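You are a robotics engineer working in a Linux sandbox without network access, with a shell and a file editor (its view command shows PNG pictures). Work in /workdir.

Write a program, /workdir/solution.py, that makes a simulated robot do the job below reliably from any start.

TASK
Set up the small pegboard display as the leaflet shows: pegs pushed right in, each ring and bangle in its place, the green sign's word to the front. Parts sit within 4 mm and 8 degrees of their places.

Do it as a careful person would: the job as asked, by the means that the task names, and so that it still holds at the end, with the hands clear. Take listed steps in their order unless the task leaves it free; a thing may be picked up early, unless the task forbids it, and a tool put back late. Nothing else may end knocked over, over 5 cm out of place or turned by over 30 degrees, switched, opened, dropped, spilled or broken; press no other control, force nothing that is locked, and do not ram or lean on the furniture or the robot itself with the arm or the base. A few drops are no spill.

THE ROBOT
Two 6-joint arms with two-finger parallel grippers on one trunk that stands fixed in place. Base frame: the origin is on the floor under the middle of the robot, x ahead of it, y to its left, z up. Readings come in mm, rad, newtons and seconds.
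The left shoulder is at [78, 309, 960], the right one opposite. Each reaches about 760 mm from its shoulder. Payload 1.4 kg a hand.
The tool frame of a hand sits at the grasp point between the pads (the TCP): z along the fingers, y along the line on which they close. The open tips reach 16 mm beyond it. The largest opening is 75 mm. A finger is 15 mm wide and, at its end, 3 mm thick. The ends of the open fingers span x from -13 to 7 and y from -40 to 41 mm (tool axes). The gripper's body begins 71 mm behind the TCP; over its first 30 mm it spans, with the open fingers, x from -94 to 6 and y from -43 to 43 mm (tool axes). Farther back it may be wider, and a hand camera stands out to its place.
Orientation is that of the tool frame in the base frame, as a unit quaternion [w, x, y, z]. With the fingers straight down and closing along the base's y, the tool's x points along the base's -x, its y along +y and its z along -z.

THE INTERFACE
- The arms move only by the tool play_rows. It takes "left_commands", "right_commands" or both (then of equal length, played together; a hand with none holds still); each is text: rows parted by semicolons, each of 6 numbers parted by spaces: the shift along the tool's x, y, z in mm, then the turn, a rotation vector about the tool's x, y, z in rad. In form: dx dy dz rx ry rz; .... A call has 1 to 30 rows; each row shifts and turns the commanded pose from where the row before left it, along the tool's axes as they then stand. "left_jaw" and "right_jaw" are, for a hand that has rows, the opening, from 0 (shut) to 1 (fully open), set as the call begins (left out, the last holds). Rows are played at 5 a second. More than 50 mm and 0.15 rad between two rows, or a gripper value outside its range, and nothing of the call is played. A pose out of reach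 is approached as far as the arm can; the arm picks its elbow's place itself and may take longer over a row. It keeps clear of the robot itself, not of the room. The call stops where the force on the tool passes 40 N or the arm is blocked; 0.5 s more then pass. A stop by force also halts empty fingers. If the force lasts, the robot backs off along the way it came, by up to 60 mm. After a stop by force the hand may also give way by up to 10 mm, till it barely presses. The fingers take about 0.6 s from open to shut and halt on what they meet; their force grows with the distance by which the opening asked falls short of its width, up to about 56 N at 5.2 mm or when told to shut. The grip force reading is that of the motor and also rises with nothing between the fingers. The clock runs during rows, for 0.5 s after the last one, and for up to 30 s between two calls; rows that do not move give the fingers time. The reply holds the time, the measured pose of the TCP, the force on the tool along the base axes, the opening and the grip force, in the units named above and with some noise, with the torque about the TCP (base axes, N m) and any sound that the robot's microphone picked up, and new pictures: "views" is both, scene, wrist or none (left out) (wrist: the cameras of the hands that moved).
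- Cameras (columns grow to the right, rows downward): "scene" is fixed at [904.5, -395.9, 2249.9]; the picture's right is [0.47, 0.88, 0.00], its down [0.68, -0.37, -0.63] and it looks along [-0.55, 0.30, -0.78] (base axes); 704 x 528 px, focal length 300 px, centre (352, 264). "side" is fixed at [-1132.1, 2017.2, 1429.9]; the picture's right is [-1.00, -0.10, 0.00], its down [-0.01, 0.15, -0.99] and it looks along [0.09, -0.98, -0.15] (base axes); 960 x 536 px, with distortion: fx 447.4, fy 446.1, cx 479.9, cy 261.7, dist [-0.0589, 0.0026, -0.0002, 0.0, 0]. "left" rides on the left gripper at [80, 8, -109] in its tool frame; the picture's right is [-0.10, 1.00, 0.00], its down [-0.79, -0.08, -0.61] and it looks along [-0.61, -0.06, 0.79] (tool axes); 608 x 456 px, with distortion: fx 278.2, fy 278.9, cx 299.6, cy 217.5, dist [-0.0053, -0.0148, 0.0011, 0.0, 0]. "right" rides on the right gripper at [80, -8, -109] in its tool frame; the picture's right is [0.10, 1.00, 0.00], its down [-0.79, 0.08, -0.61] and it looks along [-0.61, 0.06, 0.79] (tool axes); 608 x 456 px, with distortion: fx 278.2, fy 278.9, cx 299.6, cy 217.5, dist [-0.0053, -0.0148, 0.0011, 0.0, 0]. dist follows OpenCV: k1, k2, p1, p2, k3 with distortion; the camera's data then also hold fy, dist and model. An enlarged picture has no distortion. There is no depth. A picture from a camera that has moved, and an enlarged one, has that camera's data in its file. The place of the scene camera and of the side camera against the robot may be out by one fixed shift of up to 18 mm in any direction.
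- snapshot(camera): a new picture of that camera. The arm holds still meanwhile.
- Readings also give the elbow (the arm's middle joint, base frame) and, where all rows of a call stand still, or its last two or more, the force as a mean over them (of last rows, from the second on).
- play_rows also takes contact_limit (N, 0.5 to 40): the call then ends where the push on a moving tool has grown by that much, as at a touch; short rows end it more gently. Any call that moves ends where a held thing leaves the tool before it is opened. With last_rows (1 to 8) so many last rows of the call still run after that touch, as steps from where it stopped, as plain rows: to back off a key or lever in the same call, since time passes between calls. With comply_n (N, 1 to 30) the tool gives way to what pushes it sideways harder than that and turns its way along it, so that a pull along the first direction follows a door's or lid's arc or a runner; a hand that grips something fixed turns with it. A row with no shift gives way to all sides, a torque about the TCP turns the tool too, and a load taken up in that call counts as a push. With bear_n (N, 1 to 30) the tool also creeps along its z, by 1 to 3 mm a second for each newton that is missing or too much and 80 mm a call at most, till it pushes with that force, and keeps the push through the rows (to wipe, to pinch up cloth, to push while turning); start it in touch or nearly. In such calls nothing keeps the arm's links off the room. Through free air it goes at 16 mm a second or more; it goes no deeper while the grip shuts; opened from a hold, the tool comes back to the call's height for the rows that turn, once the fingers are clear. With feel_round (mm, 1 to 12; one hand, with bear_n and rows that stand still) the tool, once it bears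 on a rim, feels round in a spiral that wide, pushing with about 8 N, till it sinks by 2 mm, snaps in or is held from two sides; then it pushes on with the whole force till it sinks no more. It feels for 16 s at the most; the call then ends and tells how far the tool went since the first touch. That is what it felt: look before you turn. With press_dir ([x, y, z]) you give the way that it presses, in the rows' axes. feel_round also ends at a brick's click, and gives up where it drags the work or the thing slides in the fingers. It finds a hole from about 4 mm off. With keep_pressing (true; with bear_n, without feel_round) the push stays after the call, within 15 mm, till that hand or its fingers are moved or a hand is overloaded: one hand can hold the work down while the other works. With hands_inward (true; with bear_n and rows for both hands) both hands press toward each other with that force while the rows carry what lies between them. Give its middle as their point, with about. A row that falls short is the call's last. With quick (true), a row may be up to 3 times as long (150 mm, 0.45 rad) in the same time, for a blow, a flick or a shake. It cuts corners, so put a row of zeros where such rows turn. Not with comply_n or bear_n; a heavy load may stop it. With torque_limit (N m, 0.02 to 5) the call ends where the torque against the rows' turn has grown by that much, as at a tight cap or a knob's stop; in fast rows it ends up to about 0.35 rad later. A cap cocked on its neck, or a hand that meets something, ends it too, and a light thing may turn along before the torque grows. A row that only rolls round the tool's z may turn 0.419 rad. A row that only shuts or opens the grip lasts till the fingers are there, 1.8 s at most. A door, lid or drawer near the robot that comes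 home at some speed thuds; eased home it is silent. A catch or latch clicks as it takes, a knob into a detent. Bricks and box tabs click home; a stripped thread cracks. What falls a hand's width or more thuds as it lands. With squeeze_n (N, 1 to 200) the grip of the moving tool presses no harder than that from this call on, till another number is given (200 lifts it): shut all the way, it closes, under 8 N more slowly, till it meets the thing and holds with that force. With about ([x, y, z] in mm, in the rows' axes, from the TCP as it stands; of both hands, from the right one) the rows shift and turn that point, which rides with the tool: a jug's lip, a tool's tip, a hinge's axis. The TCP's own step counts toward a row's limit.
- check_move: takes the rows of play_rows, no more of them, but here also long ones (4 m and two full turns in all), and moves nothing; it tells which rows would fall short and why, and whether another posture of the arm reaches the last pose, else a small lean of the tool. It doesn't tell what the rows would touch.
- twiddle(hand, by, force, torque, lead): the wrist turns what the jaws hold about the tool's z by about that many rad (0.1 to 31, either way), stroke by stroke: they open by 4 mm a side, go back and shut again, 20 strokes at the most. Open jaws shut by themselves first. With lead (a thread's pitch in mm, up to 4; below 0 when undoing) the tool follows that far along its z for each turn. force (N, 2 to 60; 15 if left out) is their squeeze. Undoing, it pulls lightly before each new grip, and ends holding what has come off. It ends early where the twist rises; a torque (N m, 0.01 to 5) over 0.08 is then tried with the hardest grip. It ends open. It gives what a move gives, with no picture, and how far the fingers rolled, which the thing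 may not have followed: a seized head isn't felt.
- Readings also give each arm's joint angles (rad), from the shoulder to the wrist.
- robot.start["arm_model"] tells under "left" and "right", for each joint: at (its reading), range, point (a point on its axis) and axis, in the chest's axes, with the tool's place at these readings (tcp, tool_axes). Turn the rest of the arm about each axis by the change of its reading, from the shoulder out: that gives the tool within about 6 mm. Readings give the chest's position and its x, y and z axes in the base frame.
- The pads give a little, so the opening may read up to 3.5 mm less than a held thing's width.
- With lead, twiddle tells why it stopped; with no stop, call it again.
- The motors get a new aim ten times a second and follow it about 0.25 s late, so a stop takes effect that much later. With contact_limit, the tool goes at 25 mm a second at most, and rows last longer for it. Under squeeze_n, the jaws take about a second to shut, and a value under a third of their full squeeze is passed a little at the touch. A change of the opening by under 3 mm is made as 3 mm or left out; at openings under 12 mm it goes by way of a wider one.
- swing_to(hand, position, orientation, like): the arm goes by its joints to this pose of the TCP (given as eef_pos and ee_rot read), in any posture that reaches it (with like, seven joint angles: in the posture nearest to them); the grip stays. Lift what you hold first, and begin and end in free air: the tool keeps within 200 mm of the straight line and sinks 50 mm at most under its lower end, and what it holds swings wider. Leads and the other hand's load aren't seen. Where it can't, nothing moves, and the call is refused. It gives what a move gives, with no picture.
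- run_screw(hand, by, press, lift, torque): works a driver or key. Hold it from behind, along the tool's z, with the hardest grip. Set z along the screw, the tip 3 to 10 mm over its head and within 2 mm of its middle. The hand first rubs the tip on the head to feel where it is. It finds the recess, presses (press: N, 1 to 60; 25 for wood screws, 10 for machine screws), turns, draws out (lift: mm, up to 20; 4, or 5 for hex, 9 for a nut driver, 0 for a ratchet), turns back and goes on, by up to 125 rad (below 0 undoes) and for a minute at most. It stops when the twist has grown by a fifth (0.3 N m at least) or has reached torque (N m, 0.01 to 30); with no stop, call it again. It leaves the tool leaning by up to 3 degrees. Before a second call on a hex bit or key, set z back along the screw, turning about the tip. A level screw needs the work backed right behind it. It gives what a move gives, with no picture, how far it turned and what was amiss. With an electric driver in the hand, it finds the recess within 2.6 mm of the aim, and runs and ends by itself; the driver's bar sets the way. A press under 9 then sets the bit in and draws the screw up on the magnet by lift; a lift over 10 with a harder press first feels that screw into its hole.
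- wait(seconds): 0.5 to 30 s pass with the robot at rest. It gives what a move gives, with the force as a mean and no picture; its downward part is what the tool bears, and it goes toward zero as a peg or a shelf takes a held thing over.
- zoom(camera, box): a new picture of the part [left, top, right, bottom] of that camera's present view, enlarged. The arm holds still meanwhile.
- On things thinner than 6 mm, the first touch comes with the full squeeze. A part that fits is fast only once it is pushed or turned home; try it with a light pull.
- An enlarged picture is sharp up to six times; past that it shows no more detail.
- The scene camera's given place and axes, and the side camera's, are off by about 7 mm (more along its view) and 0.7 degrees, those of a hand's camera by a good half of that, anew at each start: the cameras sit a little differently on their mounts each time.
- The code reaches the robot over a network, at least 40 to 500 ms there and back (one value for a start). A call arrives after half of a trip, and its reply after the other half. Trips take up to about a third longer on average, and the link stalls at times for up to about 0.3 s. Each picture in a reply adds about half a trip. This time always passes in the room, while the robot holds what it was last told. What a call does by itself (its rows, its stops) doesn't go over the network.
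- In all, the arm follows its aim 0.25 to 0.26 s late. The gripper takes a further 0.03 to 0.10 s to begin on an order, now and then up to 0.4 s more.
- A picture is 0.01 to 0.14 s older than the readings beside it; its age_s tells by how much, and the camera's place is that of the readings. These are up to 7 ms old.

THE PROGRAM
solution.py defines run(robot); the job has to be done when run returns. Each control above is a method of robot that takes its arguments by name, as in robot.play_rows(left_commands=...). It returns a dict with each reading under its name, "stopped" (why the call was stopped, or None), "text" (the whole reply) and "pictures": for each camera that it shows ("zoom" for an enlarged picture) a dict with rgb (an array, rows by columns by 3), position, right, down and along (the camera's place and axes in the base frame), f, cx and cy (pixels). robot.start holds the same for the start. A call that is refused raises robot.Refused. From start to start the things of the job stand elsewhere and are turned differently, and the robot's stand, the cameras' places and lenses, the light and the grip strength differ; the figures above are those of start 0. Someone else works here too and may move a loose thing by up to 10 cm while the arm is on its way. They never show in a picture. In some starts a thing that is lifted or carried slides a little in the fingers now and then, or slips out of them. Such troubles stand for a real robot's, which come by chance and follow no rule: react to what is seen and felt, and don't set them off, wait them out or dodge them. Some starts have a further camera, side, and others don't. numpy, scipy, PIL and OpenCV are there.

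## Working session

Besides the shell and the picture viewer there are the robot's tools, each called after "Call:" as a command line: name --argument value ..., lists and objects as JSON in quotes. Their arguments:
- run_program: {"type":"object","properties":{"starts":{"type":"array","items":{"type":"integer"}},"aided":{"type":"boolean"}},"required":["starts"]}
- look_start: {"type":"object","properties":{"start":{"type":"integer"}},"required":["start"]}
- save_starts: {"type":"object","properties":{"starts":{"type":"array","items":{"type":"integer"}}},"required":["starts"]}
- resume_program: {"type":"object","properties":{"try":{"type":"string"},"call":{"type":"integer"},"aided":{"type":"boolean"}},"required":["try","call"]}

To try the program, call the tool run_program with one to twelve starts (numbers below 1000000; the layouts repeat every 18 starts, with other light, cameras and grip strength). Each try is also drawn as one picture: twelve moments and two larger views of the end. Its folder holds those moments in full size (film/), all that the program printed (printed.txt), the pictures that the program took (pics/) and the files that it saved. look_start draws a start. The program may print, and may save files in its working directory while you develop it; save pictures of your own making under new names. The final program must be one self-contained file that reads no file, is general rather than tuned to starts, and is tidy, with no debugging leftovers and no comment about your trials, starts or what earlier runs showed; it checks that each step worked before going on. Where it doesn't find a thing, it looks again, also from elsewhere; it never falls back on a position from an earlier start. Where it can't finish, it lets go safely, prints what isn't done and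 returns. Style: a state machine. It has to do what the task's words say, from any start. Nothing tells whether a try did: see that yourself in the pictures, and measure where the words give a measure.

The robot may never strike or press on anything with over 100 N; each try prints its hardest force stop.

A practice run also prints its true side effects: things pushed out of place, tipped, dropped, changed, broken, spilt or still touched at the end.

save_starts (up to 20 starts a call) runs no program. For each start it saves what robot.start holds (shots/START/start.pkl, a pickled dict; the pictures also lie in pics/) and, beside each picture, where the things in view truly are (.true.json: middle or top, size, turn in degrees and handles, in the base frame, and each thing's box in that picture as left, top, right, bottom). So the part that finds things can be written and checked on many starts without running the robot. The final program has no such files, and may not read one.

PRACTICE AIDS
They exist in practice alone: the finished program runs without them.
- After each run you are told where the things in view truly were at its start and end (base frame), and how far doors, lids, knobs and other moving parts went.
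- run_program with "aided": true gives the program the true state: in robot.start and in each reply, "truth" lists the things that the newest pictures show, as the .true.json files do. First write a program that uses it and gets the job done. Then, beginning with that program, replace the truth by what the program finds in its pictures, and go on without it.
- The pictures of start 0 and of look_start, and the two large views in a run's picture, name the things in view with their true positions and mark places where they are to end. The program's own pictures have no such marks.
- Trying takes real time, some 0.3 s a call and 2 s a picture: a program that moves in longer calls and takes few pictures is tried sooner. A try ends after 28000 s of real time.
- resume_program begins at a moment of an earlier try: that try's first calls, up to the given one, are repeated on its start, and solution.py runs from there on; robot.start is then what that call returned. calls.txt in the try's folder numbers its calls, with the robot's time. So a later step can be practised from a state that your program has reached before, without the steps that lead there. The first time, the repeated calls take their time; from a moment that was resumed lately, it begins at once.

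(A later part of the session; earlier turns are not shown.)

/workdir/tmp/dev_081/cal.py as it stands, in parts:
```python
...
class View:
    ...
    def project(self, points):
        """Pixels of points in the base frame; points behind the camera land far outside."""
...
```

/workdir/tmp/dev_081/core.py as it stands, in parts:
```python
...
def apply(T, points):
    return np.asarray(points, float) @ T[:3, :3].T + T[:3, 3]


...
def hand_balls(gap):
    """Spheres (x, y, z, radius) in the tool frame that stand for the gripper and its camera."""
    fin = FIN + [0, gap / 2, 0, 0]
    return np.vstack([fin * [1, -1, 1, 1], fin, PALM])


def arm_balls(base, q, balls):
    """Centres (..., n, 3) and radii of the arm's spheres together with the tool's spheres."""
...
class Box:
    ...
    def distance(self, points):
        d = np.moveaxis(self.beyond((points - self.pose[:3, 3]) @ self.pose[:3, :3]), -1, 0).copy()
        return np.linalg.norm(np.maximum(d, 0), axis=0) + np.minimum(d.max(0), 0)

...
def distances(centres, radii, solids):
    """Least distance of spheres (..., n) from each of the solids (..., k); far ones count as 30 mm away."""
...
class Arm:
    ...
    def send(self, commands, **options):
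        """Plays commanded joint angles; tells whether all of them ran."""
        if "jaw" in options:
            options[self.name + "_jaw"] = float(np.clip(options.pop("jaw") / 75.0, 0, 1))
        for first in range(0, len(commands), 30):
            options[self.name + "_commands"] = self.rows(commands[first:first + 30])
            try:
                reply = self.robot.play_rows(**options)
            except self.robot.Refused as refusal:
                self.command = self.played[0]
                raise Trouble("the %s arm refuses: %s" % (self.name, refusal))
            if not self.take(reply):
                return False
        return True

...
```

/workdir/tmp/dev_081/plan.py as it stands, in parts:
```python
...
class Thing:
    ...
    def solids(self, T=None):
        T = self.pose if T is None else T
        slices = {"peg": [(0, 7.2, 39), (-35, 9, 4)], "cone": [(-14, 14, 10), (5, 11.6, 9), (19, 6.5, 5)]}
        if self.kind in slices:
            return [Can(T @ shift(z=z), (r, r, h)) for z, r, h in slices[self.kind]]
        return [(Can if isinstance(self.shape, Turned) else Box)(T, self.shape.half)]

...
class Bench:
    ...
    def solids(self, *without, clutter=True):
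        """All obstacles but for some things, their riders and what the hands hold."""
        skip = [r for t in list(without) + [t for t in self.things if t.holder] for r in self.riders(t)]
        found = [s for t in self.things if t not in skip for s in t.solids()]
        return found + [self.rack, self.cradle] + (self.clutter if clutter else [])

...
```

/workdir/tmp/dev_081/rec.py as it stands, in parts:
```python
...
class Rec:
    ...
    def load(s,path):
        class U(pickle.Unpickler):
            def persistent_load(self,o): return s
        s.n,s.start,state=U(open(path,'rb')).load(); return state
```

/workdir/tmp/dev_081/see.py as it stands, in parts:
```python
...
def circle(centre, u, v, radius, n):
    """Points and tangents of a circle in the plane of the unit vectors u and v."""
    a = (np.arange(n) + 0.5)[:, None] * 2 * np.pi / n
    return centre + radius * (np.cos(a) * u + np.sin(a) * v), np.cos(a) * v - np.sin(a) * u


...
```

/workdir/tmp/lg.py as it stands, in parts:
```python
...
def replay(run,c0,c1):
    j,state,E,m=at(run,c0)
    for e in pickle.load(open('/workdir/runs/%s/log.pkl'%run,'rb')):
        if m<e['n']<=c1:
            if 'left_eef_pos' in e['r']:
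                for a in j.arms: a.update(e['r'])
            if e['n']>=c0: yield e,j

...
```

```bash
cd /workdir; cat tmp/mont.py; ls runs/081_start202/s09[2-9]*.jpg runs/081_start202/s100*.jpg; n=$(grep -n "TROUBLE" runs/081_start202/log.txt | head -1 | cut -d: -f1); sed -n "$((n+63)),$((n+125))p" runs/081_start202/log.txt | cut -c1-130
```

```text
import sys,cv2,numpy as np
def mont(files,out,cols=3,scale=1.0):
    ims=[cv2.imread(f) for f in files]
    h=max(i.shape[0] for i in ims); w=max(i.shape[1] for i in ims)
    rows=(len(ims)+cols-1)//cols
    M=np.zeros((rows*h,cols*w,3),np.uint8)
    for k,i in enumerate(ims):
        i=i.copy()
        cv2.putText(i,files[k][-28:],(4,14),0,0.45,(0,255,255),1)
        M[k//cols*h:k//cols*h+i.shape[0],k%cols*w:k%cols*w+i.shape[1]]=i
    if scale!=1: M=cv2.resize(M,None,fx=scale,fy=scale,interpolation=cv2.INTER_AREA if scale<1 else cv2.INTER_CUBIC)
    cv2.imwrite(out,M)
if __name__=='__main__':
    mont(sys.argv[4:],sys.argv[1],int(sys.argv[2]),float(sys.argv[3]))
runs/081_start202/s0920.jpg
runs/081_start202/s0927.jpg
runs/081_start202/s0930.jpg
runs/081_start202/s0933.jpg
runs/081_start202/s0941.jpg
runs/081_start202/s0970.jpg
runs/081_start202/s0973.jpg
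runs/081_start202/s0976.jpg
runs/081_start202/s0982.jpg
runs/081_start202/s1003.jpg
runs/081_start202/s1006.jpg
runs/081_start202/s1008.jpg
[1109]   sight cone held  sup 1.00/1.00 n 57 d [ 0.  -0.2 -0.1] [-0.1  0.3 -0.2] 
[1113]   sight cone held  sup 0.74/0.74 n 104 d [ 0.3 -0.5  1.1] [-0.2 -1.4 -0.6] 
[1118]   settle 2.39 in 4
[1119]   grip right 20.9
[1123] CARRY cone 1810s
[1125]   sight cone held  sup 0.99/0.99 n 83 d [0.9 0.1 1.7] [ 0.1 -0.4 -0.1] 
[1125] PLACE cone 1817s
[1128]   sight cone held  sup 0.99/0.99 n 83 d [0.1 0.1 0.1] [-0.3  0.1  0.3] 
[1131]   sight cone held  sup 0.94/0.94 n 84 d [-0.1 -0.1  0. ] [ 0.2  0.  -0.2] 
[1134]   settle 0.59 in 2
[1135]   settle 0.57 in 1
[1141]   sight cone   sup 0.99/0.98 n 113 d [-0.1 -0.4  0.7] [ 0.2  0.  -0. ] 
[1141] CHOOSE cone 1833s
[1141] PICK cone 1833s
[1147]   sight cone   sup 0.81/0.66 n 47 d [-1.4 -1.9  0.2] [-0.1  0.   0. ] 
[1150]   sight cone   sup 0.98/0.80 n 46 d [0.4 0.4 0.9] [-0.2  0.   0. ] 
[1156]   settle 1.12 in 5
[1157]   grip left 26.9
[1159]   by left 2
[1159] CARRY cone 1853s
[1161]   sight cone held  sup 0.77/0.77 n 26 d [1.1 0.3 0. ] [-0.   0.  -0.1] 
[1161] PLACE cone 1856s
[1164]   sight board   sup 0.92/0.92 n 24 d [ 1.3 -0.5  0. ] [ 0. -0. -0.] 
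[1164]   sight shelf   sup 0.98/0.97 n 133 d [-1.   0.3 -0.9] [-0.5  1.2 -0.3] 
[1164]   sight cone held  sup 0.73/0.73 n 26 d [ 0.2 -0.1 -0.1] [0. 0. 0.] 
[1167]   sight board   sup 0.87/0.98 n 54 d [ 0.   0.6 -0.1] [-0.1  0.1  0. ] 
[1167]   sight shelf   sup 0.86/0.99 n 80 d [-0.2 -0.1 -0.2] [ 0.3 -0.1  0.2] 
[1167]   sight cone held FAILED sup 0.00/0.00 n 0 d [0. 0. 0.] [0. 0. 0.] 
[1181]   settle 1.87 in 14
[1183]   sight board   sup 0.93/1.00 n 56 d [-0.5 -1.  -0.1] [-0.1  0.1 -0.2] 
[1183]   sight shelf   sup 0.87/0.99 n 79 d [ 0.1 -0.4 -0.2] [ 0.3 -0.3  0.2] 
[1183]   sight cone held FAILED sup 0.00/0.00 n 0 d [0. 0. 0.] [0. 0. 0.] 
[1188]   settle 3.06 in 4
[1192]   settle 5.17 in 4
[1196]   settle 5.97 in 4
[1196]   TROUBLE the cone does not come down to its place ['place', 'lower']
[1196] RECOVER cone 1906s
[1203]   settle 2.84 in 5
[1204] CARRY cone 1919s
[1206]   sight cone held FAILED sup 0.45/0.45 n 31 d [ 1.5 -0.2  1.5] [-0. -8. -0.] 
[1206] PLACE cone 1923s
[1209]   sight board   sup 0.93/0.93 n 27 d [-1.1 -1.6 -0.1] [ 0.1 -0.2 -0.2] 
[1209]   sight shelf   sup 0.97/0.97 n 128 d [-0.1  0.1 -0.1] [ 0.7 -1.1  0.1] 
[1209]   sight cone held  sup 0.76/0.76 n 29 d [-1.8 -0.1 -0.9] [0.1 7.8 0. ] 
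[1212]   sight board   sup 0.75/0.75 n 44 d [2.2 2.8 0.3] [ 0.5 -1.   0.9] 
[1212]   sight shelf   sup 0.90/0.97 n 80 d [ 2.2  0.4 -0.2] [-0.4  1.3  1.3] 
[1212]   sight cone held FAILED sup 0.00/0.00 n 0 d [0. 0. 0.] [0. 0. 0.] 
[1219]   settle 5.37 in 7
[1221]   sight board  FAILED sup 0.42/0.42 n 53 d [4.4 2.3 0.2] [-0.6  1.5 -0.5] 
[1221]   sight board   sup 0.77/0.77 n 35 d [10.4  3.2  0.2] [ 0.3 -0.6 -1.1] 
[1221]   sight shelf   sup 0.92/0.92 n 83 d [ 1.3 -0.1  0.5] [-0.5  0.9  0.9] 
[1221]   sight cone held FAILED sup 0.00/0.00 n 0 d [0. 0. 0.] [0. 0. 0.] 
[1221]   TROUBLE the place of the cone has moved ['place']
[1221] RECOVER cone 1953s
[1223] CARRY cone 1960s
[1225]   sight cone held FAILED sup 0.84/0.84 n 19 d [ 0.1  0.1 -0.4] [ 0.  0. -0.] 
[1225] PLACE cone 1967s
[1230]   sight cone held  sup 0.60/0.60 n 30 d [ 0.1  0.1 -0.4] [ 0.1 -0.   0. ] 
[1233]   sight cone held  sup 0.79/0.79 n 29 d [ 0.2  0.1 -0.2] [ 0.1 -0.1  0. ] 
[1237]   settle 0.73 in 3
[1240]   settle 1.63 in 3
[1246]   sight cone   sup 0.85/0.78 n 55 d [-0.6  2.   1.2] [-0.1 -0.  -0. ] 
[1246] CHOOSE cone 2000s
```

```bash
cd /workdir/runs/081_start202; python ../../tmp/mont.py ../../tmp/a.png 3 0.7 s0930.jpg s0933.jpg s0941.jpg s0973.jpg s0976.jpg s1003.jpg; cd /workdir/tmp; cat t172.py; python t172.py 081_start202 928 975
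```

```text
from lg import *
np.set_printoptions(precision=2,suppress=True,linewidth=220)
run=sys.argv[1]; c0,c1=int(sys.argv[2]),int(sys.argv[3])
for e,j in replay(run,c0,c1):
    kw=e['kw']; side='left' if 'left_commands' in kw or kw.get('hand')=='left' else 'right' if 'right_commands' in kw or kw.get('hand')=='right' else None
    if side is None: print(e['n'],e['name']); continue
    a=next(x for x in j.arms if x.name==side); r=e['r']
    rows=kw.get(side+'_commands','').count(';')+1
    x=[l for l in r['text'].split('\n') if l.strip() and not l.startswith(('clock','left_','right_','chest','head','truth')) and 'stops so far' not in l]
    print(e['n'],e['name'][:5],side[0],rows,a.pose[:3,3].round(1),a.read,'F',np.array(r[side+'_force']),'room %.2f'%a.room(a.q),' '.join(x)[:150])
928 play_ l 11 [444.9  53.  892.9] [-0.86  0.75  1.33  1.03  0.97  1.54] F [ 0.7  0.6 -1.9] room 0.51 left joints allow a turn about the tool's z of: [0.349, -3.665]
929 play_ l 4 [444.2  51.5 892.6] [-0.87  0.75  1.33  1.03  0.98  1.54] F [ 0.7 -0.2 -0.1] room 0.51 left joints allow a turn about the tool's z of: [0.349, -3.665]
930 zoom
931 play_ l 7 [481.9  42.3 895.2] [-0.81  0.88  1.08  1.12  1.    1.61] F [-7.6  8.7 -1.5] room 0.42 left joints allow a turn about the tool's z of: [0.349, -1.222]
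932 play_ l 3 [481.2  40.7 896.6] [-0.82  0.88  1.07  1.12  1.    1.61] F [-1.3  2.1 -0.3] room 0.41 left joints allow a turn about the tool's z of: [0.349, -1.222]
933 zoom
934 play_ l 2 [484.5  40.  896.1] [-0.81  0.88  1.07  1.11  1.    1.61] F [-0.4  0.3  0.9] room 0.43 left joints allow a turn about the tool's z of: [0.349, -1.396]
935 play_ l 2 [483.9  42.8 893.8] [-0.81  0.88  1.08  1.11  1.    1.61] F [-0.2 -0.8  1.8] room 0.42 left joints allow a turn about the tool's z of: [0.349, -1.396]
936 play_ l 2 [484.7  42.8 894.6] [-0.81  0.88  1.08  1.11  1.    1.62] F [ 4.5 -5.9  2. ] room 0.43 left joints allow a turn about the tool's z of: [0.349, -1.396]
937 play_ l 2 [484.3  43.5 894.7] [-0.81  0.88  1.08  1.11  0.99  1.61] F [ 0.4 -1.1  2. ] room 0.42 left joints allow a turn about the tool's z of: [0.349, -1.396]
938 play_ l 2 [484.4  43.2 894.3] [-0.81  0.88  1.08  1.11  0.99  1.62] F [-1.7  2.   1.5] room 0.42 left joints allow a turn about the tool's z of: [0.349, -1.396]
939 play_ l 2 [484.7  44.  894.3] [-0.81  0.89  1.07  1.12  0.99  1.61] F [-5.8  6.2  1.2] room 0.42 left joints allow a turn about the tool's z of: [0.349, -1.396]
940 play_ l 3 [484.9  43.7 895.1] [-0.81  0.88  1.07  1.12  0.99  1.61] F [ 0.  -0.5  0.2] room 0.42 left joints allow a turn about the tool's z of: [0.349, -1.222]
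941 zoom
942 play_ l 2 [485.5  43.1 894.3] [-0.81  0.89  1.07  1.12  0.99  1.61] F [-3.1  1.7  2.9] room 0.42 left joints allow a turn about the tool's z of: [0.349, -1.222]
943 play_ l 2 [485.5  43.  894.2] [-0.81  0.89  1.07  1.12  0.99  1.61] F [-3.5  2.6  3.5] room 0.42 left joints allow a turn about the tool's z of: [0.349, -1.222]
944 play_ l 2 [485.4  42.9 892. ] [-0.81  0.9   1.06  1.13  0.99  1.61] F [-5.   5.4  1.2] room 0.41 left joints allow a turn about the tool's z of: [0.349, -1.222]
945 play_ l 2 [485.6  42.5 891.3] [-0.81  0.9   1.05  1.13  0.99  1.62] F [-3.5  4.6  3.1] room 0.41 left joints allow a turn about the tool's z of: [0.349, -1.222]
946 play_ l 2 [485.1  42.7 891. ] [-0.81  0.91  1.04  1.14  0.99  1.6 ] F [-2.8  1.9  3.6] room 0.40 left joints allow a turn about the tool's z of: [0.349, -1.222]
947 play_ l 2 [484.3  42.6 891.3] [-0.81  0.91  1.04  1.14  0.99  1.6 ] F [ 2.1 -4.5  5. ] room 0.39 left joints allow a turn about the tool's z of: [0.349, -1.222]
948 play_ l 2 [486.1  44.4 893. ] [-0.82  0.92  1.03  1.15  0.96  1.59] F [ 1.4 -1.6  3.2] room 0.38 left joints allow a turn about the tool's z of: [0.349, -1.222]
949 play_ l 2 [484.9  43.7 892.5] [-0.82  0.92  1.03  1.15  0.96  1.59] F [-0.2 -0.1  4.7] room 0.38 left joints allow a turn about the tool's z of: [0.349, -1.222]
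950 play_ l 2 [485.3  43.5 892.6] [-0.82  0.93  1.02  1.16  0.96  1.59] F [-2.7  2.   2.7] room 0.37 left joints allow a turn about the tool's z of: [0.349, -1.047]
951 play_ l 2 [485.6  43.4 892.5] [-0.82  0.93  1.01  1.17  0.96  1.58] F [-1.7  1.2  2.7] room 0.36 left joints allow a turn about the tool's z of: [0.349, -1.047]
952 play_ l 2 [485.3  43.5 892.1] [-0.82  0.93  1.01  1.17  0.96  1.58] F [ 0.3 -2.4  4.6] room 0.36 left joints allow a turn about the tool's z of: [0.349, -1.047]
953 play_ l 2 [485.4  43.7 892.1] [-0.82  0.93  1.01  1.17  0.96  1.58] F [ 1.3 -1.5  4.3] room 0.36 left joints allow a turn about the tool's z of: [0.349, -1.047]
954 play_ l 3 [486.8  42.3 891.2] [-0.82  0.94  1.    1.17  0.96  1.58] F [-7.5  8.   5. ] room 0.36 left joints allow a turn about the tool's z of: [0.349, -1.047]
955 play_ l 3 [487.3  42.4 891.1] [-0.82  0.95  0.99  1.17  0.95  1.58] F [-1.9 -0.5  5.8] room 0.36 left joints allow a turn about the tool's z of: [0.349, -1.047]
956 play_ l 3 [487.   42.8 890.6] [-0.82  0.95  1.    1.17  0.95  1.58] F [ 0.5 -2.2  7.7] room 0.36 left joints allow a turn about the tool's z of: [0.349, -1.047]
957 play_ l 3 [487.1  43.1 890.2] [-0.82  0.95  1.    1.17  0.94  1.59] F [-2.4  0.9  8. ] room 0.36 left joints allow a turn about the tool's z of: [0.349, -1.047]
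958 play_ l 3 [487.7  43.7 890.7] [-0.82  0.96  0.98  1.19  0.92  1.57] F [-2.8  2.3  6.6] room 0.35 left joints allow a turn about the tool's z of: [0.349, -1.047]
959 play_ l 3 [487.7  43.7 890.3] [-0.83  0.97  0.97  1.2   0.91  1.57] F [-2.4  1.6  6.9] room 0.33 left joints allow a turn about the tool's z of: [0.349, -0.873]
960 play_ l 3 [488.   43.9 890.1] [-0.83  0.98  0.96  1.21  0.9   1.56] F [-4.9  3.9  7. ] room 0.32 left joints allow a turn about the tool's z of: [0.349, -0.873]
961 play_ l 3 [488.4  44.7 890.3] [-0.83  0.99  0.95  1.22  0.88  1.56] F [-3.4  1.5  7.7] room 0.32 left joints allow a turn about the tool's z of: [0.349, -0.873]
962 play_ l 8 [490.   45.9 894.2] [-0.83  1.    0.93  1.24  0.86  1.55] F [-0.3 -2.6  4.2] room 0.30 left joints allow a turn about the tool's z of: [0.349, -0.873]
963 play_ l 3 [481.8  41.  885.7] [-0.82  0.91  1.06  1.12  0.97  1.6 ] F [ 3.8 -6.7 -0.2] room 0.41 left joints allow a turn about the tool's z of: [0.349, -1.571]
964 play_ l 2 [480.7  43.9 883.5] [-0.82  0.91  1.07  1.13  0.99  1.6 ] F [-2.9  1.2 -0.6] room 0.40 left joints allow a turn about the tool's z of: [0.349, -1.396]
965 play_ l 2 [480.3  43.4 883.2] [-0.82  0.92  1.06  1.13  0.99  1.6 ] F [-3.7  5.1 -0.2] room 0.40 left joints allow a turn about the tool's z of: [0.349, -1.222]
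966 play_ l 2 [480.9  43.3 882.9] [-0.81  0.92  1.06  1.14  1.    1.6 ] F [-2.  -0.1 -1.7] room 0.40 left joints allow a turn about the tool's z of: [0.349, -1.222]
967 play_ l 2 [481.9  44.7 882.6] [-0.81  0.92  1.06  1.14  1.    1.6 ] F [ 0.2 -2.9  0.6] room 0.40 left joints allow a turn about the tool's z of: [0.349, -1.222]
968 play_ l 7 [447.4  52.7 877.7] [-0.85  0.8   1.29  1.04  1.    1.55] F [ 0.7 -1.4 -0.4] room 0.49 left joints allow a turn about the tool's z of: [0.349, -3.665]
969 play_ l 4 [445.3  53.7 874.3] [-0.85  0.8   1.3   1.04  1.01  1.55] F [ 0.7 -0.9  0.8] room 0.49 left joints allow a turn about the tool's z of: [0.349, -3.665]
970 zoom
971 play_ l 10 [441.2  54.  885.3] [-0.87  0.7   1.44  0.94  0.99  1.65] F [-1.4  1.4 -0.1] room 0.41 left joints allow a turn about the tool's z of: [0.349, -3.84]
972 play_ l 4 [440.4  53.1 885. ] [-0.87  0.7   1.44  0.94  0.99  1.65] F [ 0.1 -1.1  0.1] room 0.41 left joints allow a turn about the tool's z of: [0.349, -3.84]
973 zoom
974 play_ l 7 [476.5  44.3 888.1] [-0.82  0.8   1.25  0.98  1.01  1.73] F [-1.1  1.7  0. ] room 0.33 left joints allow a turn about the tool's z of: [0.175, -3.84]
975 play_ l 3 [475.9  44.  887.2] [-0.82  0.8   1.25  0.98  1.01  1.73] F [ 0.1 -1.  -0.4] room 0.33 left joints allow a turn about the tool's z of: [0.175, -3.84]
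```

View /workdir/tmp/a.png

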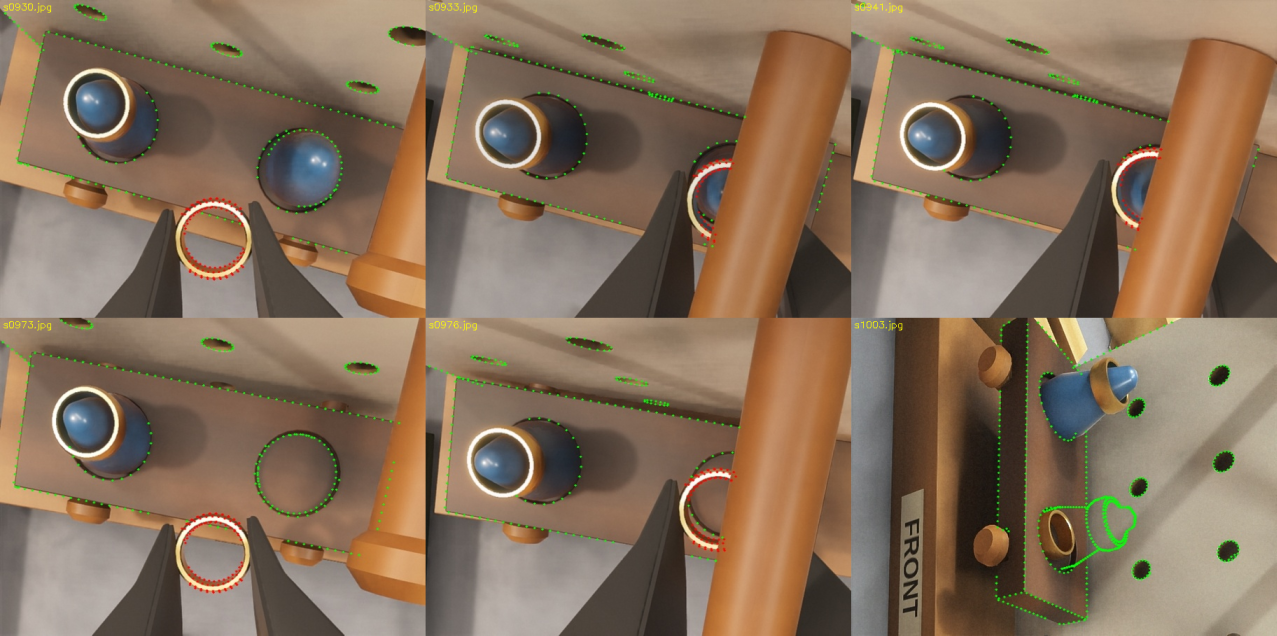

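```bash
cd /workdir/tmp; cat lg.py; cat > c1.py <<'EOF'
from lg import *
np.set_printoptions(precision=2,suppress=True,linewidth=220)
ims=[]
for c in (930,933,941):
    d=pickle.load(open('/workdir/runs/081_start202/sights/%d_ring.pkl'%c,'rb')); v=d['view']
    sh=pickle.load(open('/workdir/runs/081_start202/sights/%d_shelf.pkl'%c,'rb'))['pose']
    im=cv2.imdecode(v.rgb,1)[...,::-1].copy()
    C=sh@RECESSES[1]
    print(c,'ring in cone frame',(inv(C)@d['pose'])[:3,3],'axis',(inv(C)@d['pose'])[:3,2],'shelf z',sh[2,3],'eye',apply(inv(C),v.eye))
    for z,r,col in((-24,14,(0,255,0)),(21,3.5,(0,255,255))):
        for u in v.project(apply(C,[(r*np.cos(a),r*np.sin(a),z) for a in np.arange(0,6.28,.3)])): cv2.circle(im,(int(u[0]),int(u[1])),1,col,-1)
    u=v.project(C[None,:3,3])[0].astype(int)
    im=cv2.copyMakeBorder(im,130,130,130,130,0)
    ims.append(cv2.resize(im[u[1]:u[1]+260,u[0]:u[0]+260],None,fx=1.7,fy=1.7,interpolation=cv2.INTER_CUBIC))
cv2.imwrite('a.png',np.hstack(ims))
EOF
python c1.py; grep -n "^CONE\|^RING\|^RINGED" -A2 ../dev/see.py
```

```text
"offline access to a run: job state at a mark and arm poses at calls"
import sys; sys.path.insert(0,'/workdir/dev')
from dbg import *
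import os
def at(run,call):
    f='/workdir/runs/'+run
    m=max(int(x[:-4]) for x in os.listdir(f+'/marks') if int(x[:-4])<=call)
    j,state,E,start=unmark(f,m); return j,state,E,m
def replay(run,c0,c1):
    j,state,E,m=at(run,c0)
    for e in pickle.load(open('/workdir/runs/%s/log.pkl'%run,'rb')):
        if m<e['n']<=c1:
            if 'left_eef_pos' in e['r']:
                for a in j.arms: a.update(e['r'])
            if e['n']>=c0: yield e,j

def sighting(path):
    d=pickle.load(open(path,'rb')); v=d['view']; v.rgb=cv2.imdecode(v.rgb,1); v.open=v.free(); return d
def views_of(run):
    f='/workdir/runs/'+run; log=pickle.load(open(f+'/log.pkl','rb')); pics=sorted(glob.glob(f+'/pics/*.json'),key=lambda p:int(os.path.basename(p).split('_')[0]))
    shots=[e for e in log if e['name'] in('zoom','snapshot')]; out={}
    for e,p in zip(shots,pics[-len(shots):]):
        for e2,j in replay(run,e['n']-1,e['n']): pass
        d=json.load(open(p)); d['rgb']=cv2.imread(p[:-4]+'png')[...,::-1]
        out[e['n']]=View(next(a for a in j.arms if a.name==e['kw']['camera']),d),j
    return out
930 ring in cone frame [-29.79  23.16  34.84] axis [-0.03  0.    1.  ] shelf z 817.0580400508154 eye [-20.02  19.76 186.66]
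933 ring in cone frame [-2.31 -1.42 37.71] axis [-0.01  0.01  1.  ] shelf z 816.8569583102916 eye [ 10.07  -4.   189.4 ]
941 ring in cone frame [ 3.44 -0.54 36.35] axis [-0.    0.02  1.  ] shelf z 816.2796039292409 eye [ 16.1   -3.89 188.31]
88:CONE = Turned([(12.5, -24), (13.9, -22.6), (13.9, -13.5), (4.35, 22), (1.2, 24)], 0, (0,))
89:RING = Turned([(10.6, -4.5), (11.4, -2.2), (11.4, 2.2), (10.6, 4.5)], 9.0, (3, 0))
90:RINGED = Turned([(12.5, -24), (13.9, -22.6), (13.9, -13.5), (8.8, 5.4), (10.6, 5.5), (11.4, 7.8), (11.4, 12.2), (10.6, 14.5),
91-                 (9, 14.55), (6.35, 14.6), (4.35, 22), (1.2, 24)], 0, (0, 4, 7, 8))
92-BANGLE = Turned([(34.45, -8), (36.15, -4.3), (37.25, -1.2), (37.25, 1.2), (36.15, 4.3), (34.45, 8)], 31.65, (0, 5))
```

View /workdir/tmp/a.png

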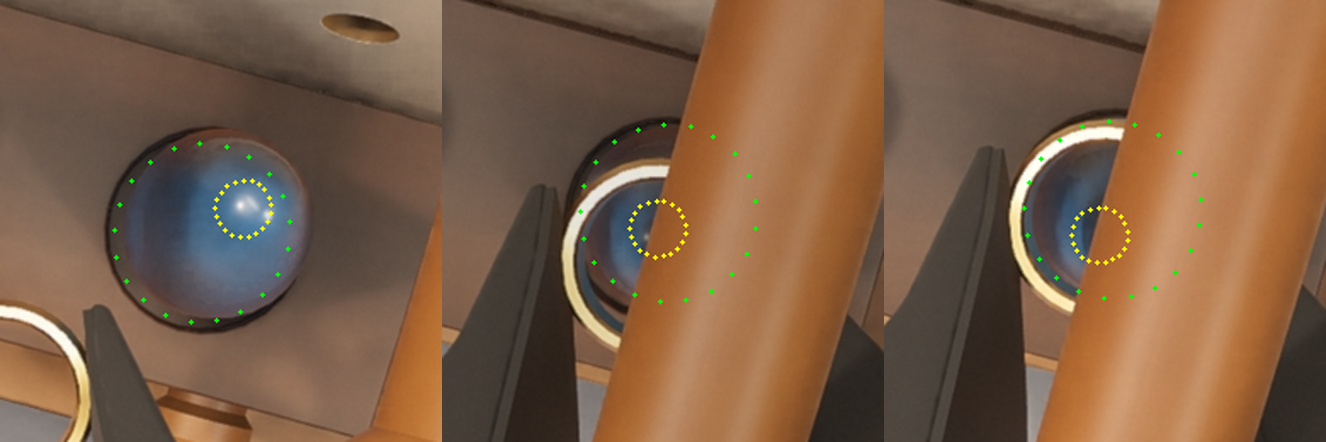

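```bash
cd /workdir/tmp; cat > c1.py <<'EOF'
from lg import *
np.set_printoptions(precision=1,suppress=True,linewidth=220)
run='081_start202'
B=pickle.load(open('/workdir/runs/081_start202/sights/941_board.pkl','rb'))['pose']
for e,j in replay(run,931,968):
    if e['name']!='play_rows': continue
    a=j.arms[0]; peg=j.bench.all('peg')[4]; P=B@peg.local
    h=apply(inv(a.pose)@P,(0,0,-35))
    cl=distances(*arm_balls(a.base,a.q,hand_balls(a.gap)),peg.solids(P)).min()
    edge=apply(a.pose,[(6,y,-71) for y in range(-43,44,2)])
    print(e['n'],'head in tool',h,'model clearance %.1f'%cl,'edge %.1f'%min(s.distance(edge).min() for s in peg.solids(P)),'Fz',e['r']['left_force'][2])
EOF
python c1.py; ls ../start0/pics
```

```text
931 head in tool [  4.6   1.2 -55.3] model clearance -0.6 edge 5.9 Fz -1.5
932 head in tool [  5.2   0.7 -53.4] model clearance 0.1 edge 7.8 Fz -0.3
934 head in tool [  3.9  -1.5 -54.9] model clearance -0.9 edge 6.4 Fz 0.9
935 head in tool [  3.8   0.3 -57.5] model clearance 0.1 edge 3.9 Fz 1.8
936 head in tool [  2.9   0.  -57.1] model clearance -0.5 edge 4.5 Fz 2.0
937 head in tool [  3.    0.5 -57.1] model clearance -0.5 edge 4.5 Fz 2.0
938 head in tool [  3.3   0.3 -57.4] model clearance -0.1 edge 4.2 Fz 1.5
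939 head in tool [  3.    0.4 -57.8] model clearance -0.3 edge 3.9 Fz 1.2
940 head in tool [  2.6   0.2 -57.1] model clearance -0.6 edge 4.7 Fz 0.2
942 head in tool [  2.8  -0.6 -57.8] model clearance -1.1 edge 4.0 Fz 2.9
943 head in tool [  3.   -0.7 -57.8] model clearance -1.1 edge 3.9 Fz 3.5
944 head in tool [  4.3  -1.1 -59.6] model clearance -0.7 edge 1.8 Fz 1.2
945 head in tool [  4.7  -1.7 -60.2] model clearance -0.7 edge 1.1 Fz 3.1
946 head in tool [  5.1  -1.3 -60.2] model clearance -0.3 edge 1.0 Fz 3.6
947 head in tool [  5.5  -1.  -59.6] model clearance 0.2 edge 1.6 Fz 5.0
948 head in tool [  4.2  -1.3 -59.5] model clearance -0.9 edge 1.9 Fz 3.2
949 head in tool [  5.5  -1.1 -59.1] model clearance 0.0 edge 2.2 Fz 4.7
950 head in tool [  5.4  -1.7 -59.2] model clearance -0.5 edge 2.1 Fz 2.7
951 head in tool [  5.3  -2.1 -59.3] model clearance -0.9 edge 1.9 Fz 2.7
952 head in tool [  5.6  -2.  -59.5] model clearance -0.5 edge 1.7 Fz 4.6
953 head in tool [  5.4  -1.9 -59.6] model clearance -0.6 edge 1.6 Fz 4.3
954 head in tool [  5.9  -3.7 -60.4] model clearance -1.5 edge 1.1 Fz 5.0
955 head in tool [  6.   -4.2 -60.7] model clearance -1.7 edge 0.8 Fz 5.8
956 head in tool [  6.8  -3.8 -61.1] model clearance -0.9 edge 0.7 Fz 7.7
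957 head in tool [  7.2  -3.8 -61.6] model clearance -0.5 edge 0.8 Fz 8.0
958 head in tool [  7.2  -4.2 -61.5] model clearance -0.8 edge 0.8 Fz 6.6
959 head in tool [  8.1  -4.7 -61.7] model clearance -0.6 edge 1.3 Fz 6.9
960 head in tool [  8.7  -4.9 -62. ] model clearance -0.2 edge 1.3 Fz 7.0
961 head in tool [  9.3  -5.1 -62.1] model clearance 0.1 edge 1.6 Fz 7.7
962 head in tool [  6.7  -5.7 -60.1] model clearance -2.6 edge 1.9 Fz 4.2
963 head in tool [ 12.1  -0.7 -62.6] model clearance 5.2 edge 3.2 Fz -0.2
964 head in tool [ 11.5   1.4 -65.3] model clearance 5.5 edge 1.2 Fz -0.6
965 head in tool [ 11.7   1.3 -65.2] model clearance 5.7 edge 1.3 Fz -0.2
966 head in tool [ 11.    0.9 -65.8] model clearance 5.6 edge 0.5 Fz -1.7
967 head in tool [  9.5   1.1 -67. ] model clearance 3.9 edge -1.3 Fz 0.6
968 head in tool [ 29.1  30.7 -60.9] model clearance 17.5 edge 18.3 Fz -0.4
000_left.json
000_left.png
000_right.json
000_right.png
000_scene.json
000_scene.png
000_side.json
000_side.png
```

View /workdir/start0/pics/000_left.png

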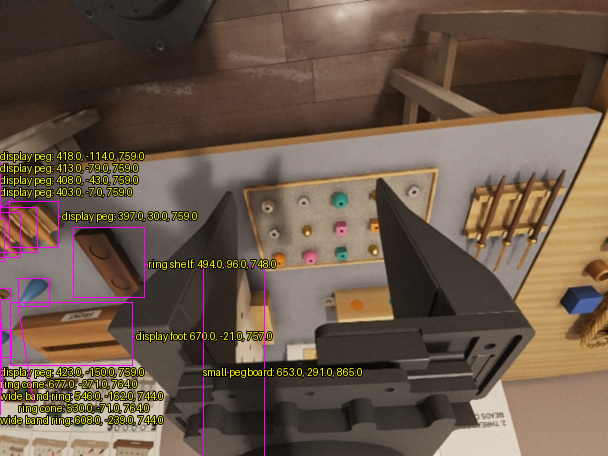

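```bash
cd /workdir; grep -l "truly" -r runs/081_start199 2>/dev/null | head; sed -n 95,257p dev/see.py; for f in runs/07[6-9]*/log.txt runs/08*/log.txt; do awk '/^\[[0-9]+\] [A-Z_]+ /{st=$2" "$3} st=="PLACE ring" && /sight cone/{print}' $f; done | grep -o "sup [0-9.]*/[0-9.]* n [0-9]*" | sort | awk '{printf "%s/%s  ", $2,$4}'
```

```text
# ---------------------------------------------------------------- fitting a shape to pictures

def tint(rgb):
    """Brightness, redness and blueness, as logarithms."""
    r, g, b = np.moveaxis(np.log(np.asarray(rgb, np.float32) + 8), -1, 0)
    return np.stack([(r + g + b) / 3, r - g, b - g], -1)


# Hue and its tolerance in degrees, least and greatest saturation, against the grey of the mat.
COLOURS = {"foot": (-58, 14, 0.36, 0.8), "board": (-60, 22, 0.09, 0.27), "peg": (-51, 9, 0.36, 0.85),
           "pine": (-63, 12, 0.25, 0.7), "shelf": (-39, 12, 0.2, 0.55), "cone": (146, 18, 0.22, 2.0),
           "gold": (-62, 14, 0.15, 0.8), "orange": (-61, 12, 0.55, 3.0), "pink": (22, 16, 0.25, 3.0),
           "purple": (58, 16, 0.3, 3.0), "teal": (-175, 16, 0.3, 3.0), "green": (-148, 18, 0.15, 2.0)}


def likeness(tints, colour):
    """How well tints match a colour, from 0 to 1; None stands for any colour."""
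    if colour is None:
        return np.ones(tints.shape[:-1])
    hue, tolerance, least, most = COLOURS[colour]
    off = wrap(np.arctan2(tints[..., 2], tints[..., 1]) - np.radians(hue)) / np.radians(tolerance)
    saturation = np.maximum(np.hypot(tints[..., 1], tints[..., 2]), 1e-3)
    return 1 / (1 + off ** 4) / (1 + (least / saturation) ** 8) / (1 + (saturation / most) ** 8)


def balance(views):
    """Takes each camera's grey from the mat."""
    grid = ground(220, 700, -350, 250, 6, TABLE)
    for arm in {v.arm for v in views}:
        tints = np.vstack([tint(v.sample(v.rgb, grid))[v.sample(v.open, grid) > 250] for v in views if v.arm is arm])
        bins, counts = np.unique((tints[:, 1:] / 0.04).round(), axis=0, return_counts=True)
        arm.grey = np.median(tints[np.abs(tints[:, 1:] - 0.04 * bins[counts.argmax()]).max(1) < 0.06], 0)


def hidden(eye, points, boxes):
    return np.any([box.hides(eye, points) for box in boxes] + [np.zeros(len(points), bool)], 0)


def outline(shape, T, view, boxes):
    """Visible edge points of a shape: places, pixels, normals in the picture, and whether they bound the shape."""
    eye = apply(inv(T), view.eye)
    points, tangents, sharp = shape.edges(eye)
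    world = apply(T, points)
    pixels = view.project(world)
    keep = np.all((pixels > 3) & (pixels < view.size - 4), 1) & ~hidden(view.eye, world, boxes)
    keep[keep] = view.open[tuple(pixels[keep].astype(int).T[::-1])] > 0
    back = unit(eye - points)
    keep &= np.linalg.norm(np.cross(back, tangents), axis=1) > 0.25
    points, tangents, sharp, back = points[keep], tangents[keep], sharp[keep], back[keep]
    across = unit(np.cross(back, tangents))
    steps = np.geomspace(0.4, 2 * shape.half.max(), 16)[:, None, None]
    front = np.array([shape.inside(points + s * 0.2 * across + steps * back).any(0) for s in (-1, 1)])
    behind = np.array([shape.inside(points + s * 0.2 * across - np.r_[0 * steps[:1], steps] * back).any(0) for s in (-1, 1)])
    body = front | behind
    bound = body[0] != body[1]
    keep = bound | (sharp & ~front.all(0) & body[0])
    across *= np.where(body[1] & bound, -1, 1)[:, None]
    points, across, tangents = points[keep], across[keep], tangents[keep]
    pixels = view.project(apply(T, points))
    along = unit(view.project(apply(T, points + 0.1 * tangents)) - pixels)
    normals = along[:, ::-1] * [1, -1]
    normals *= np.sign((normals * (view.project(apply(T, points + 0.1 * across)) - pixels)).sum(1))[:, None]
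    return points, pixels, normals, bound[keep]


def edge_candidates(view, colour, pixels, normals, bound, reach):
    """The edges on each normal within the reach: offsets (px), strengths, and how well they suit the colour."""
    step = max(0.7, reach / 28)
    s = np.arange(-int(reach / step) - 4, int(reach / step) + 5) * step
    image = view.blurred(step * 0.7)
    lines = 0
    for side in (-1.2 * step, 0, 1.2 * step):
        at = ((pixels + side * normals[:, ::-1] * [1, -1])[:, None] + s[:, None] * normals[:, None]).astype(np.float32)
        lines = lines + cv2.remap(image, at[..., 0], at[..., 1], cv2.INTER_LINEAR, borderMode=cv2.BORDER_REPLICATE) / 3
    change = np.linalg.norm(lines[:, 2:] - lines[:, :-2], axis=-1)
    tints = tint(lines) - view.arm.grey
    like = likeness(tints, colour)
    if colour == "board":
        # In strong light the board looks white.
        like = np.maximum(like, 0.7 * (((tints[..., 0] > 0.33) & (np.abs(tints[..., 1:]).max(-1) < 0.1)) | (lines.min(-1) > 215)))
    peak, before, after = change[:, 3:-3], change[:, 2:-4], change[:, 4:-2]
    offsets = s[4:-4] + step * 0.5 * (before - after) / np.minimum(before + after - 2 * peak, -1e-6) * (peak >= before) * (peak > after)
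    inner, outer = np.maximum(like[:, :-8], like[:, 2:-6]), like[:, 8:]
    if colour == "cone":
        # The glossy cone mirrors the room along its outline and shows its own colour only farther in.
        deep = (0.6 * pixels + 0.4 * pixels.mean(0))[None].astype(np.float32)
        deep = tint(cv2.remap(image, deep[..., 0], deep[..., 1], cv2.INTER_LINEAR)) - view.arm.grey
        inner = np.maximum(inner, 0.8 * np.percentile(likeness(deep, colour), 75))
    belongs = np.where(bound[:, None], 0.3 * inner + 0.7 * np.clip(inner - outer, 0, 1), 0.6 * np.maximum(inner, outer))
    contrast = peak / (lines[:, 4:-4].mean(-1) + 40)
    return offsets, contrast ** 2 / (contrast ** 2 + 0.07 ** 2) * (peak >= before) * (peak > after), belongs + 0.03


class Fit:
    """A fitted pose, how many points of its outline were in view, and the shares of them that the pictures bear out:
    by an edge of the thing's colour (support), and by any edge at all."""

    def __init__(self, T, seen, support, edges):
        self.pose, self.seen, self.support, self.edges = T, seen, support, edges
        self.merit = max(0.4 * support + 0.6 * edges, 0.75 * support)


def fit(shape, colour, start, views, freedom, reach=6.0, boxes=(), frame=None, blind=False):
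    """Moves a shape from its starting pose until its edges lie on those of the pictures; a blind fit takes any edge.

    freedom: standard deviations (mm, degrees) of the pose along and about the axes of the frame.
    A seventh unknown lets the whole outline swell or shrink, as bright parts of a picture spill over dark ones."""
    frame = start if frame is None else frame
    prior = np.diag(1 / np.r_[freedom[:3], np.radians(freedom[3:]), 0.4] ** 2)
    axes, T, total = frame[:3, :3], start, np.zeros(6)
    for search in (reach, reach / 2, min(reach / 4, 1.5), 0.0):
        pivot = apply(T @ inv(start), frame[:3, 3])
        rows, candidates = [], []
        for view in views:
            points, pixels, normals, bound = outline(shape, T, view, boxes)
            if len(points) < 5:
                continue
            world = apply(T, points)
            slope = np.stack([((view.project(world + 0.1 * a) - pixels) * normals).sum(1) / 0.1 for a in np.eye(3)], 1)
            scale = np.median(np.linalg.norm(slope, axis=1))
            grain = max(0.8, 0.14 * scale)
            wide = max(search * scale, 4 * grain)
            offsets, edge, belongs = edge_candidates(view, colour, pixels, normals, bound, wide)
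            plain, suited = edge * np.where(bound, 0.33, 0.6)[:, None], edge * belongs
            best = np.argsort(-(plain if blind else suited + 0.01 * edge), 1)[:, :5]
            rows.append(np.c_[slope @ axes, np.cross(world - pivot, slope) @ axes, bound] / grain)
            candidates.append([np.take_along_axis(values, best, 1) for values in (offsets / grain, plain, suited)]
                              + [np.full((len(points), 1), wide / grain)])
        if not rows:
            return Fit(start, 0, 0.0, 0.0)
        J = np.vstack(rows)
        offsets, plain, suited, wide = (np.vstack(part) for part in zip(*candidates))
        step = np.zeros(7)
        for narrow in np.geomspace(0.5, 0.18, 10):
            sigma = np.maximum(wide * narrow, 0.9)
            weight = (plain if blind else suited) * np.exp(-0.5 * ((offsets - (J @ step)[:, None]) / sigma) ** 2)
            share = weight / (weight.sum(1, keepdims=True) + 0.12)
            w = share.sum(1) / sigma[:, 0] ** 2 / 4
            aim = (share * offsets).sum(1) / (share.sum(1) + 1e-9)
            step = np.linalg.solve(J.T @ (J * w[:, None]) + prior, J.T @ (w * aim) - prior @ np.r_[total, 0])
        total += step[:6]
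        T = pose(rot(axes @ step[3:6]), pivot + axes @ step[:3]) @ pose(p=-pivot) @ T
    near = np.abs(offsets - (J @ step)[:, None]) < 2
    return Fit(T, len(J), *(float(np.mean((strength * near).max(1) > 0.2)) for strength in (suited, plain)))


def careful_fit(shape, colour, start, views, freedom, reach, boxes, frame, variants):
    """A fit that, unless it is beyond doubt, is weighed against blind ones and against those from varied poses."""
    def fitted(T, search, blind=False):
        return fit(shape, colour, T, views, freedom, search, boxes, T @ inv(start) @ frame, blind)

    def worth(f):
        moves = np.linalg.norm(f.pose[:3, 3] - start[:3, 3])
        return f.merit + 0.03 * (f is first) - 0.03 * min(moves / reach, 2) - (f.seen < 0.6 * first.seen)

    first = fitted(start, reach)
    if first.merit > 0.93 or not first.seen:
        return first
    rivals = [first, fitted(start, 2.0, True), fitted(first.pose, 1.0, True), fitted(start, reach, True)]
    best = max(rivals, key=worth)
    if best.merit < 0.93:
        rivals += [fitted(T, 4.0, first.support < 0.6) for T in variants(best)]
    return max(rivals, key=worth)
0.00/1.00/15  0.00/1.00/50  0.80/0.80/30  0.88/0.71/24  0.90/0.72/29  0.90/0.83/29  0.90/0.86/21  0.91/0.89/47  0.92/0.79/38  0.93/0.79/28  0.93/0.79/28  0.94/0.80/35  0.94/0.90/96  0.95/0.82/101  0.95/0.85/100  0.95/0.86/44  0.95/0.87/95  0.96/0.80/101  0.96/0.81/27  0.96/0.82/28  0.96/0.88/26  0.96/0.89/28  0.96/0.96/25  0.96/0.96/26  0.96/0.96/26  0.96/0.96/92  0.97/0.82/33  0.97/0.85/39  0.97/0.87/30  0.97/0.87/31  0.97/0.90/102  0.97/0.97/86  0.98/0.91/90  0.98/0.92/93  0.98/0.95/91  0.98/0.96/92  0.99/0.92/101  0.99/0.97/71  0.99/0.99/88  1.00/0.80/20  1.00/0.83/30  1.00/0.87/30  1.00/0.89/38  1.00/0.90/31  1.00/0.91/32  1.00/0.92/36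  1.00/0.92/36  1.00/0.94/99  1.00/0.96/26  1.00/0.96/97  1.00/0.97/29  1.00/0.97/29  1.00/0.98/91  1.00/0.99/97  1.00/1.00/24  1.00/1.00/31  1.00/1.00/83  
```

```bash
cd /workdir; grep -E "sight cone   sup 0\.[0-3]|sight cone  FAILED sup 0\.[0-3]./(0\.[5-9]|1)" runs/07[3-9]*/log.txt runs/08*/log.txt | cut -c1-120; for r in 200 201 203 210 226; do echo == $r; grep -E "TROUBLE|inspect" runs/081_start$r/log.txt | cut -c1-330; done;  grep inspect runs/081_start199/log.txt
```

```text
runs/080_start170/log.txt:[119]   sight cone   sup 0.00/0.85 n 59 d [-1.  -1.   0.5] [-0. -0.  0.] err [ 0.4 -0.   1.1]
runs/080_start172/log.txt:[537]   sight cone   sup 0.00/0.95 n 56 d [-0.9 -1.  -0.8] [ 0.1 -0.1  0.1] err [ 0.  -0.3 -1.
runs/081_start202/log.txt:[842]   sight cone  FAILED sup 0.00/1.00 n 15 d [-0.2 -0.1 -0. ] [-0.   0.1 -0. ] 
runs/081_start202/log.txt:[973]   sight cone   sup 0.00/1.00 n 50 d [-4.1 -0.8  2.2] [ 3.7 -8.  -0. ] 
runs/081_start203/log.txt:[689]   sight cone   sup 0.23/0.95 n 106 d [1.3 2.2 0.2] [ 0.1  0.1 -0.1] 
== 200
[943]   inspect board 1.5/1 peg 2.0/3 peg 1.9/3 peg 1.3/2 peg 1.0/3 peg 1.4/2 peg 1.0/2 shelf 2.0/3 cone 1.0/0 cone 0.3/0 ring 0.4/4 ring 0.2/3
[987]   TROUBLE the teal is not where it was ['pick', 'approach']
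[1260]   TROUBLE the sign does not straddle the board ['place', 'centre_sign']
[1385]   inspect board 1.2/1 peg 2.5/3 peg 2.4/4 peg 1.7/3 peg 1.1/3 peg 1.2/3 peg 1.3/3 shelf 2.3/3 cone 1.0/1 cone 0.7/1 ring 0.3/2 ring 0.6/1 orange 2.8/1 teal 2.0/3 pink 1.1/2 purple 2.3/2 sign 1.2/0
[1515]   inspect board 1.3/1 peg 1.6/2 peg 1.5/2 peg 1.2/3 peg 1.0/3 peg 1.1/3 peg 1.2/3 shelf 2.5/2 cone 2.1/1 cone 0.9/1 ring 0.4/2 ring 0.1/0 orange 1.9/2 teal 1.3/3 pink 1.8/1 purple 2.6/2 sign 1.8/0
== 201
[1161]   inspect board 1.7/1 peg 1.7/3 peg 1.8/3 peg 1.3/3 peg 1.2/2 peg 0.8/2 peg 1.1/2 shelf 2.5/3 cone 0.8/2 cone 1.0/1 ring 0.2/2 ring 0.3/1
[1482]   inspect board 1.3/1 peg 1.8/3 peg 2.5/3 peg 1.8/3 peg 1.4/3 peg 1.7/2 peg 1.6/3 shelf 2.1/3 cone 1.3/1 cone 0.7/1 ring 0.3/2 ring 0.2/1 orange 1.7/1 teal 1.7/3 pink 1.1/3 purple 2.4/3 sign 0.7/0
[1598]   inspect board 1.3/1 peg 1.6/3 peg 1.4/2 peg 1.1/3 peg 1.6/2 peg 1.2/3 peg 1.6/3 shelf 2.0/2 cone 1.2/0 cone 2.6/1 ring 0.8/1 ring 0.4/2 orange 1.8/2 teal 2.4/2 pink 1.6/3 purple 3.4/2 sign 1.4/0
== 203
[1086]   inspect board 0.7/0 peg 1.5/3 peg 1.5/3 peg 1.3/3 peg 1.1/2 peg 1.1/2 peg 0.9/2 shelf 2.2/3 cone 2.4/1 cone 0.9/1 ring 0.2/2 ring 0.2/1
[1440]   inspect board 0.6/0 peg 2.0/4 peg 1.9/3 peg 1.2/3 peg 1.7/3 peg 1.6/3 peg 0.9/3 shelf 2.5/3 cone 2.7/1 cone 0.4/1 ring 0.2/2 ring 0.1/1 orange 1.1/2 teal 2.6/2 pink 1.1/4 purple 2.9/2 sign 1.1/0
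[1539]   inspect board 0.8/0 peg 2.0/4 peg 1.8/3 peg 1.4/3 peg 1.6/2 peg 1.6/3 peg 2.3/3 shelf 2.8/3 cone 2.4/1 cone 0.8/1 ring 0.6/2 ring 0.4/1 orange 1.1/2 teal 2.7/2 pink 1.7/6 purple 2.9/2 sign 0.9/0
== 210
[914]   TROUBLE the cone is not where it was ['pick', 'approach']
[1260]   inspect board 1.5/1 peg 1.6/1 peg 1.5/3 peg 1.4/3 peg 0.9/2 peg 1.7/2 peg 1.2/2 shelf 2.3/3 cone 1.0/2 cone 0.8/1 ring 0.2/1 ring 0.2/0
[1554]   inspect board 1.5/1 peg 3.0/2 peg 1.9/4 peg 1.5/3 peg 1.1/3 peg 1.4/3 peg 1.2/3 shelf 2.2/3 cone 0.9/1 cone 0.4/1 ring 1.8/1 ring 0.1/0 orange 2.1/2 teal 1.3/3 pink 0.8/2 purple 2.4/2 sign 1.4/1
[1675]   inspect board 1.7/1 peg 1.7/2 peg 1.5/3 peg 1.5/3 peg 1.2/3 peg 1.3/3 peg 1.2/3 shelf 2.5/2 cone 1.9/1 cone 1.4/1 ring 0.5/1 ring 0.3/0 orange 2.7/2 teal 1.5/2 pink 1.2/2 purple 2.8/2 sign 1.6/0
== 226
[1174]   TROUBLE the cone is not where it was ['pick']
[1489]   inspect board 1.4/1 peg 1.6/3 peg 1.6/3 peg 1.2/2 peg 1.0/2 peg 1.5/2 peg 0.5/1 shelf 2.3/3 cone 1.8/0 cone 2.0/1 ring 0.1/0 ring 0.1/2
[1903]   inspect board 1.8/1 peg 1.8/4 peg 1.9/4 peg 1.8/3 peg 1.7/3 peg 1.8/2 peg 1.7/3 shelf 3.4/3 cone 1.4/0 cone 2.2/1 ring 0.4/2 ring 0.3/1 orange 1.6/3 teal 1.6/2 pink 2.0/2 purple 3.2/2 sign 1.8/0
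[2002]   inspect board 1.4/1 peg 1.9/3 peg 2.2/4 peg 1.6/3 peg 1.6/2 peg 1.5/3 peg 2.0/3 shelf 3.7/3 cone 1.7/1 cone 1.7/1 ring 0.2/2 ring 0.3/1 orange 1.7/3 teal 1.3/3 pink 1.8/2 purple 3.3/2 sign 1.5/1
[929]   inspect board 1.1/1 peg 1.5/3 peg 1.9/3 peg 2.5/2 peg 1.5/3 peg 1.4/2 peg 2.1/2 shelf 3.6/3 cone 1.3/0 cone 1.5/1 ring 0.3/1 ring 0.3/2
[1206]   inspect board 1.1/1 peg 1.7/3 peg 1.8/3 peg 1.5/3 peg 1.9/3 peg 1.4/2 peg 1.3/2 shelf 1.9/3 cone 1.0/0 cone 1.1/1 ring 0.1/0 ring 0.4/2 orange 1.3/2 teal 2.9/2 pink 2.6/2 purple 1.1/2 sign 1.8/0
[1305]   inspect board 1.1/1 peg 1.7/3 peg 1.8/3 peg 2.2/3 peg 1.1/3 peg 1.5/2 peg 1.7/2 shelf 3.5/3 cone 2.0/1 cone 2.7/1 ring 0.2/0 ring 0.3/3 orange 4.0/1 teal 2.9/2 pink 2.2/2 purple 2.2/2 sign 1.5/1
```

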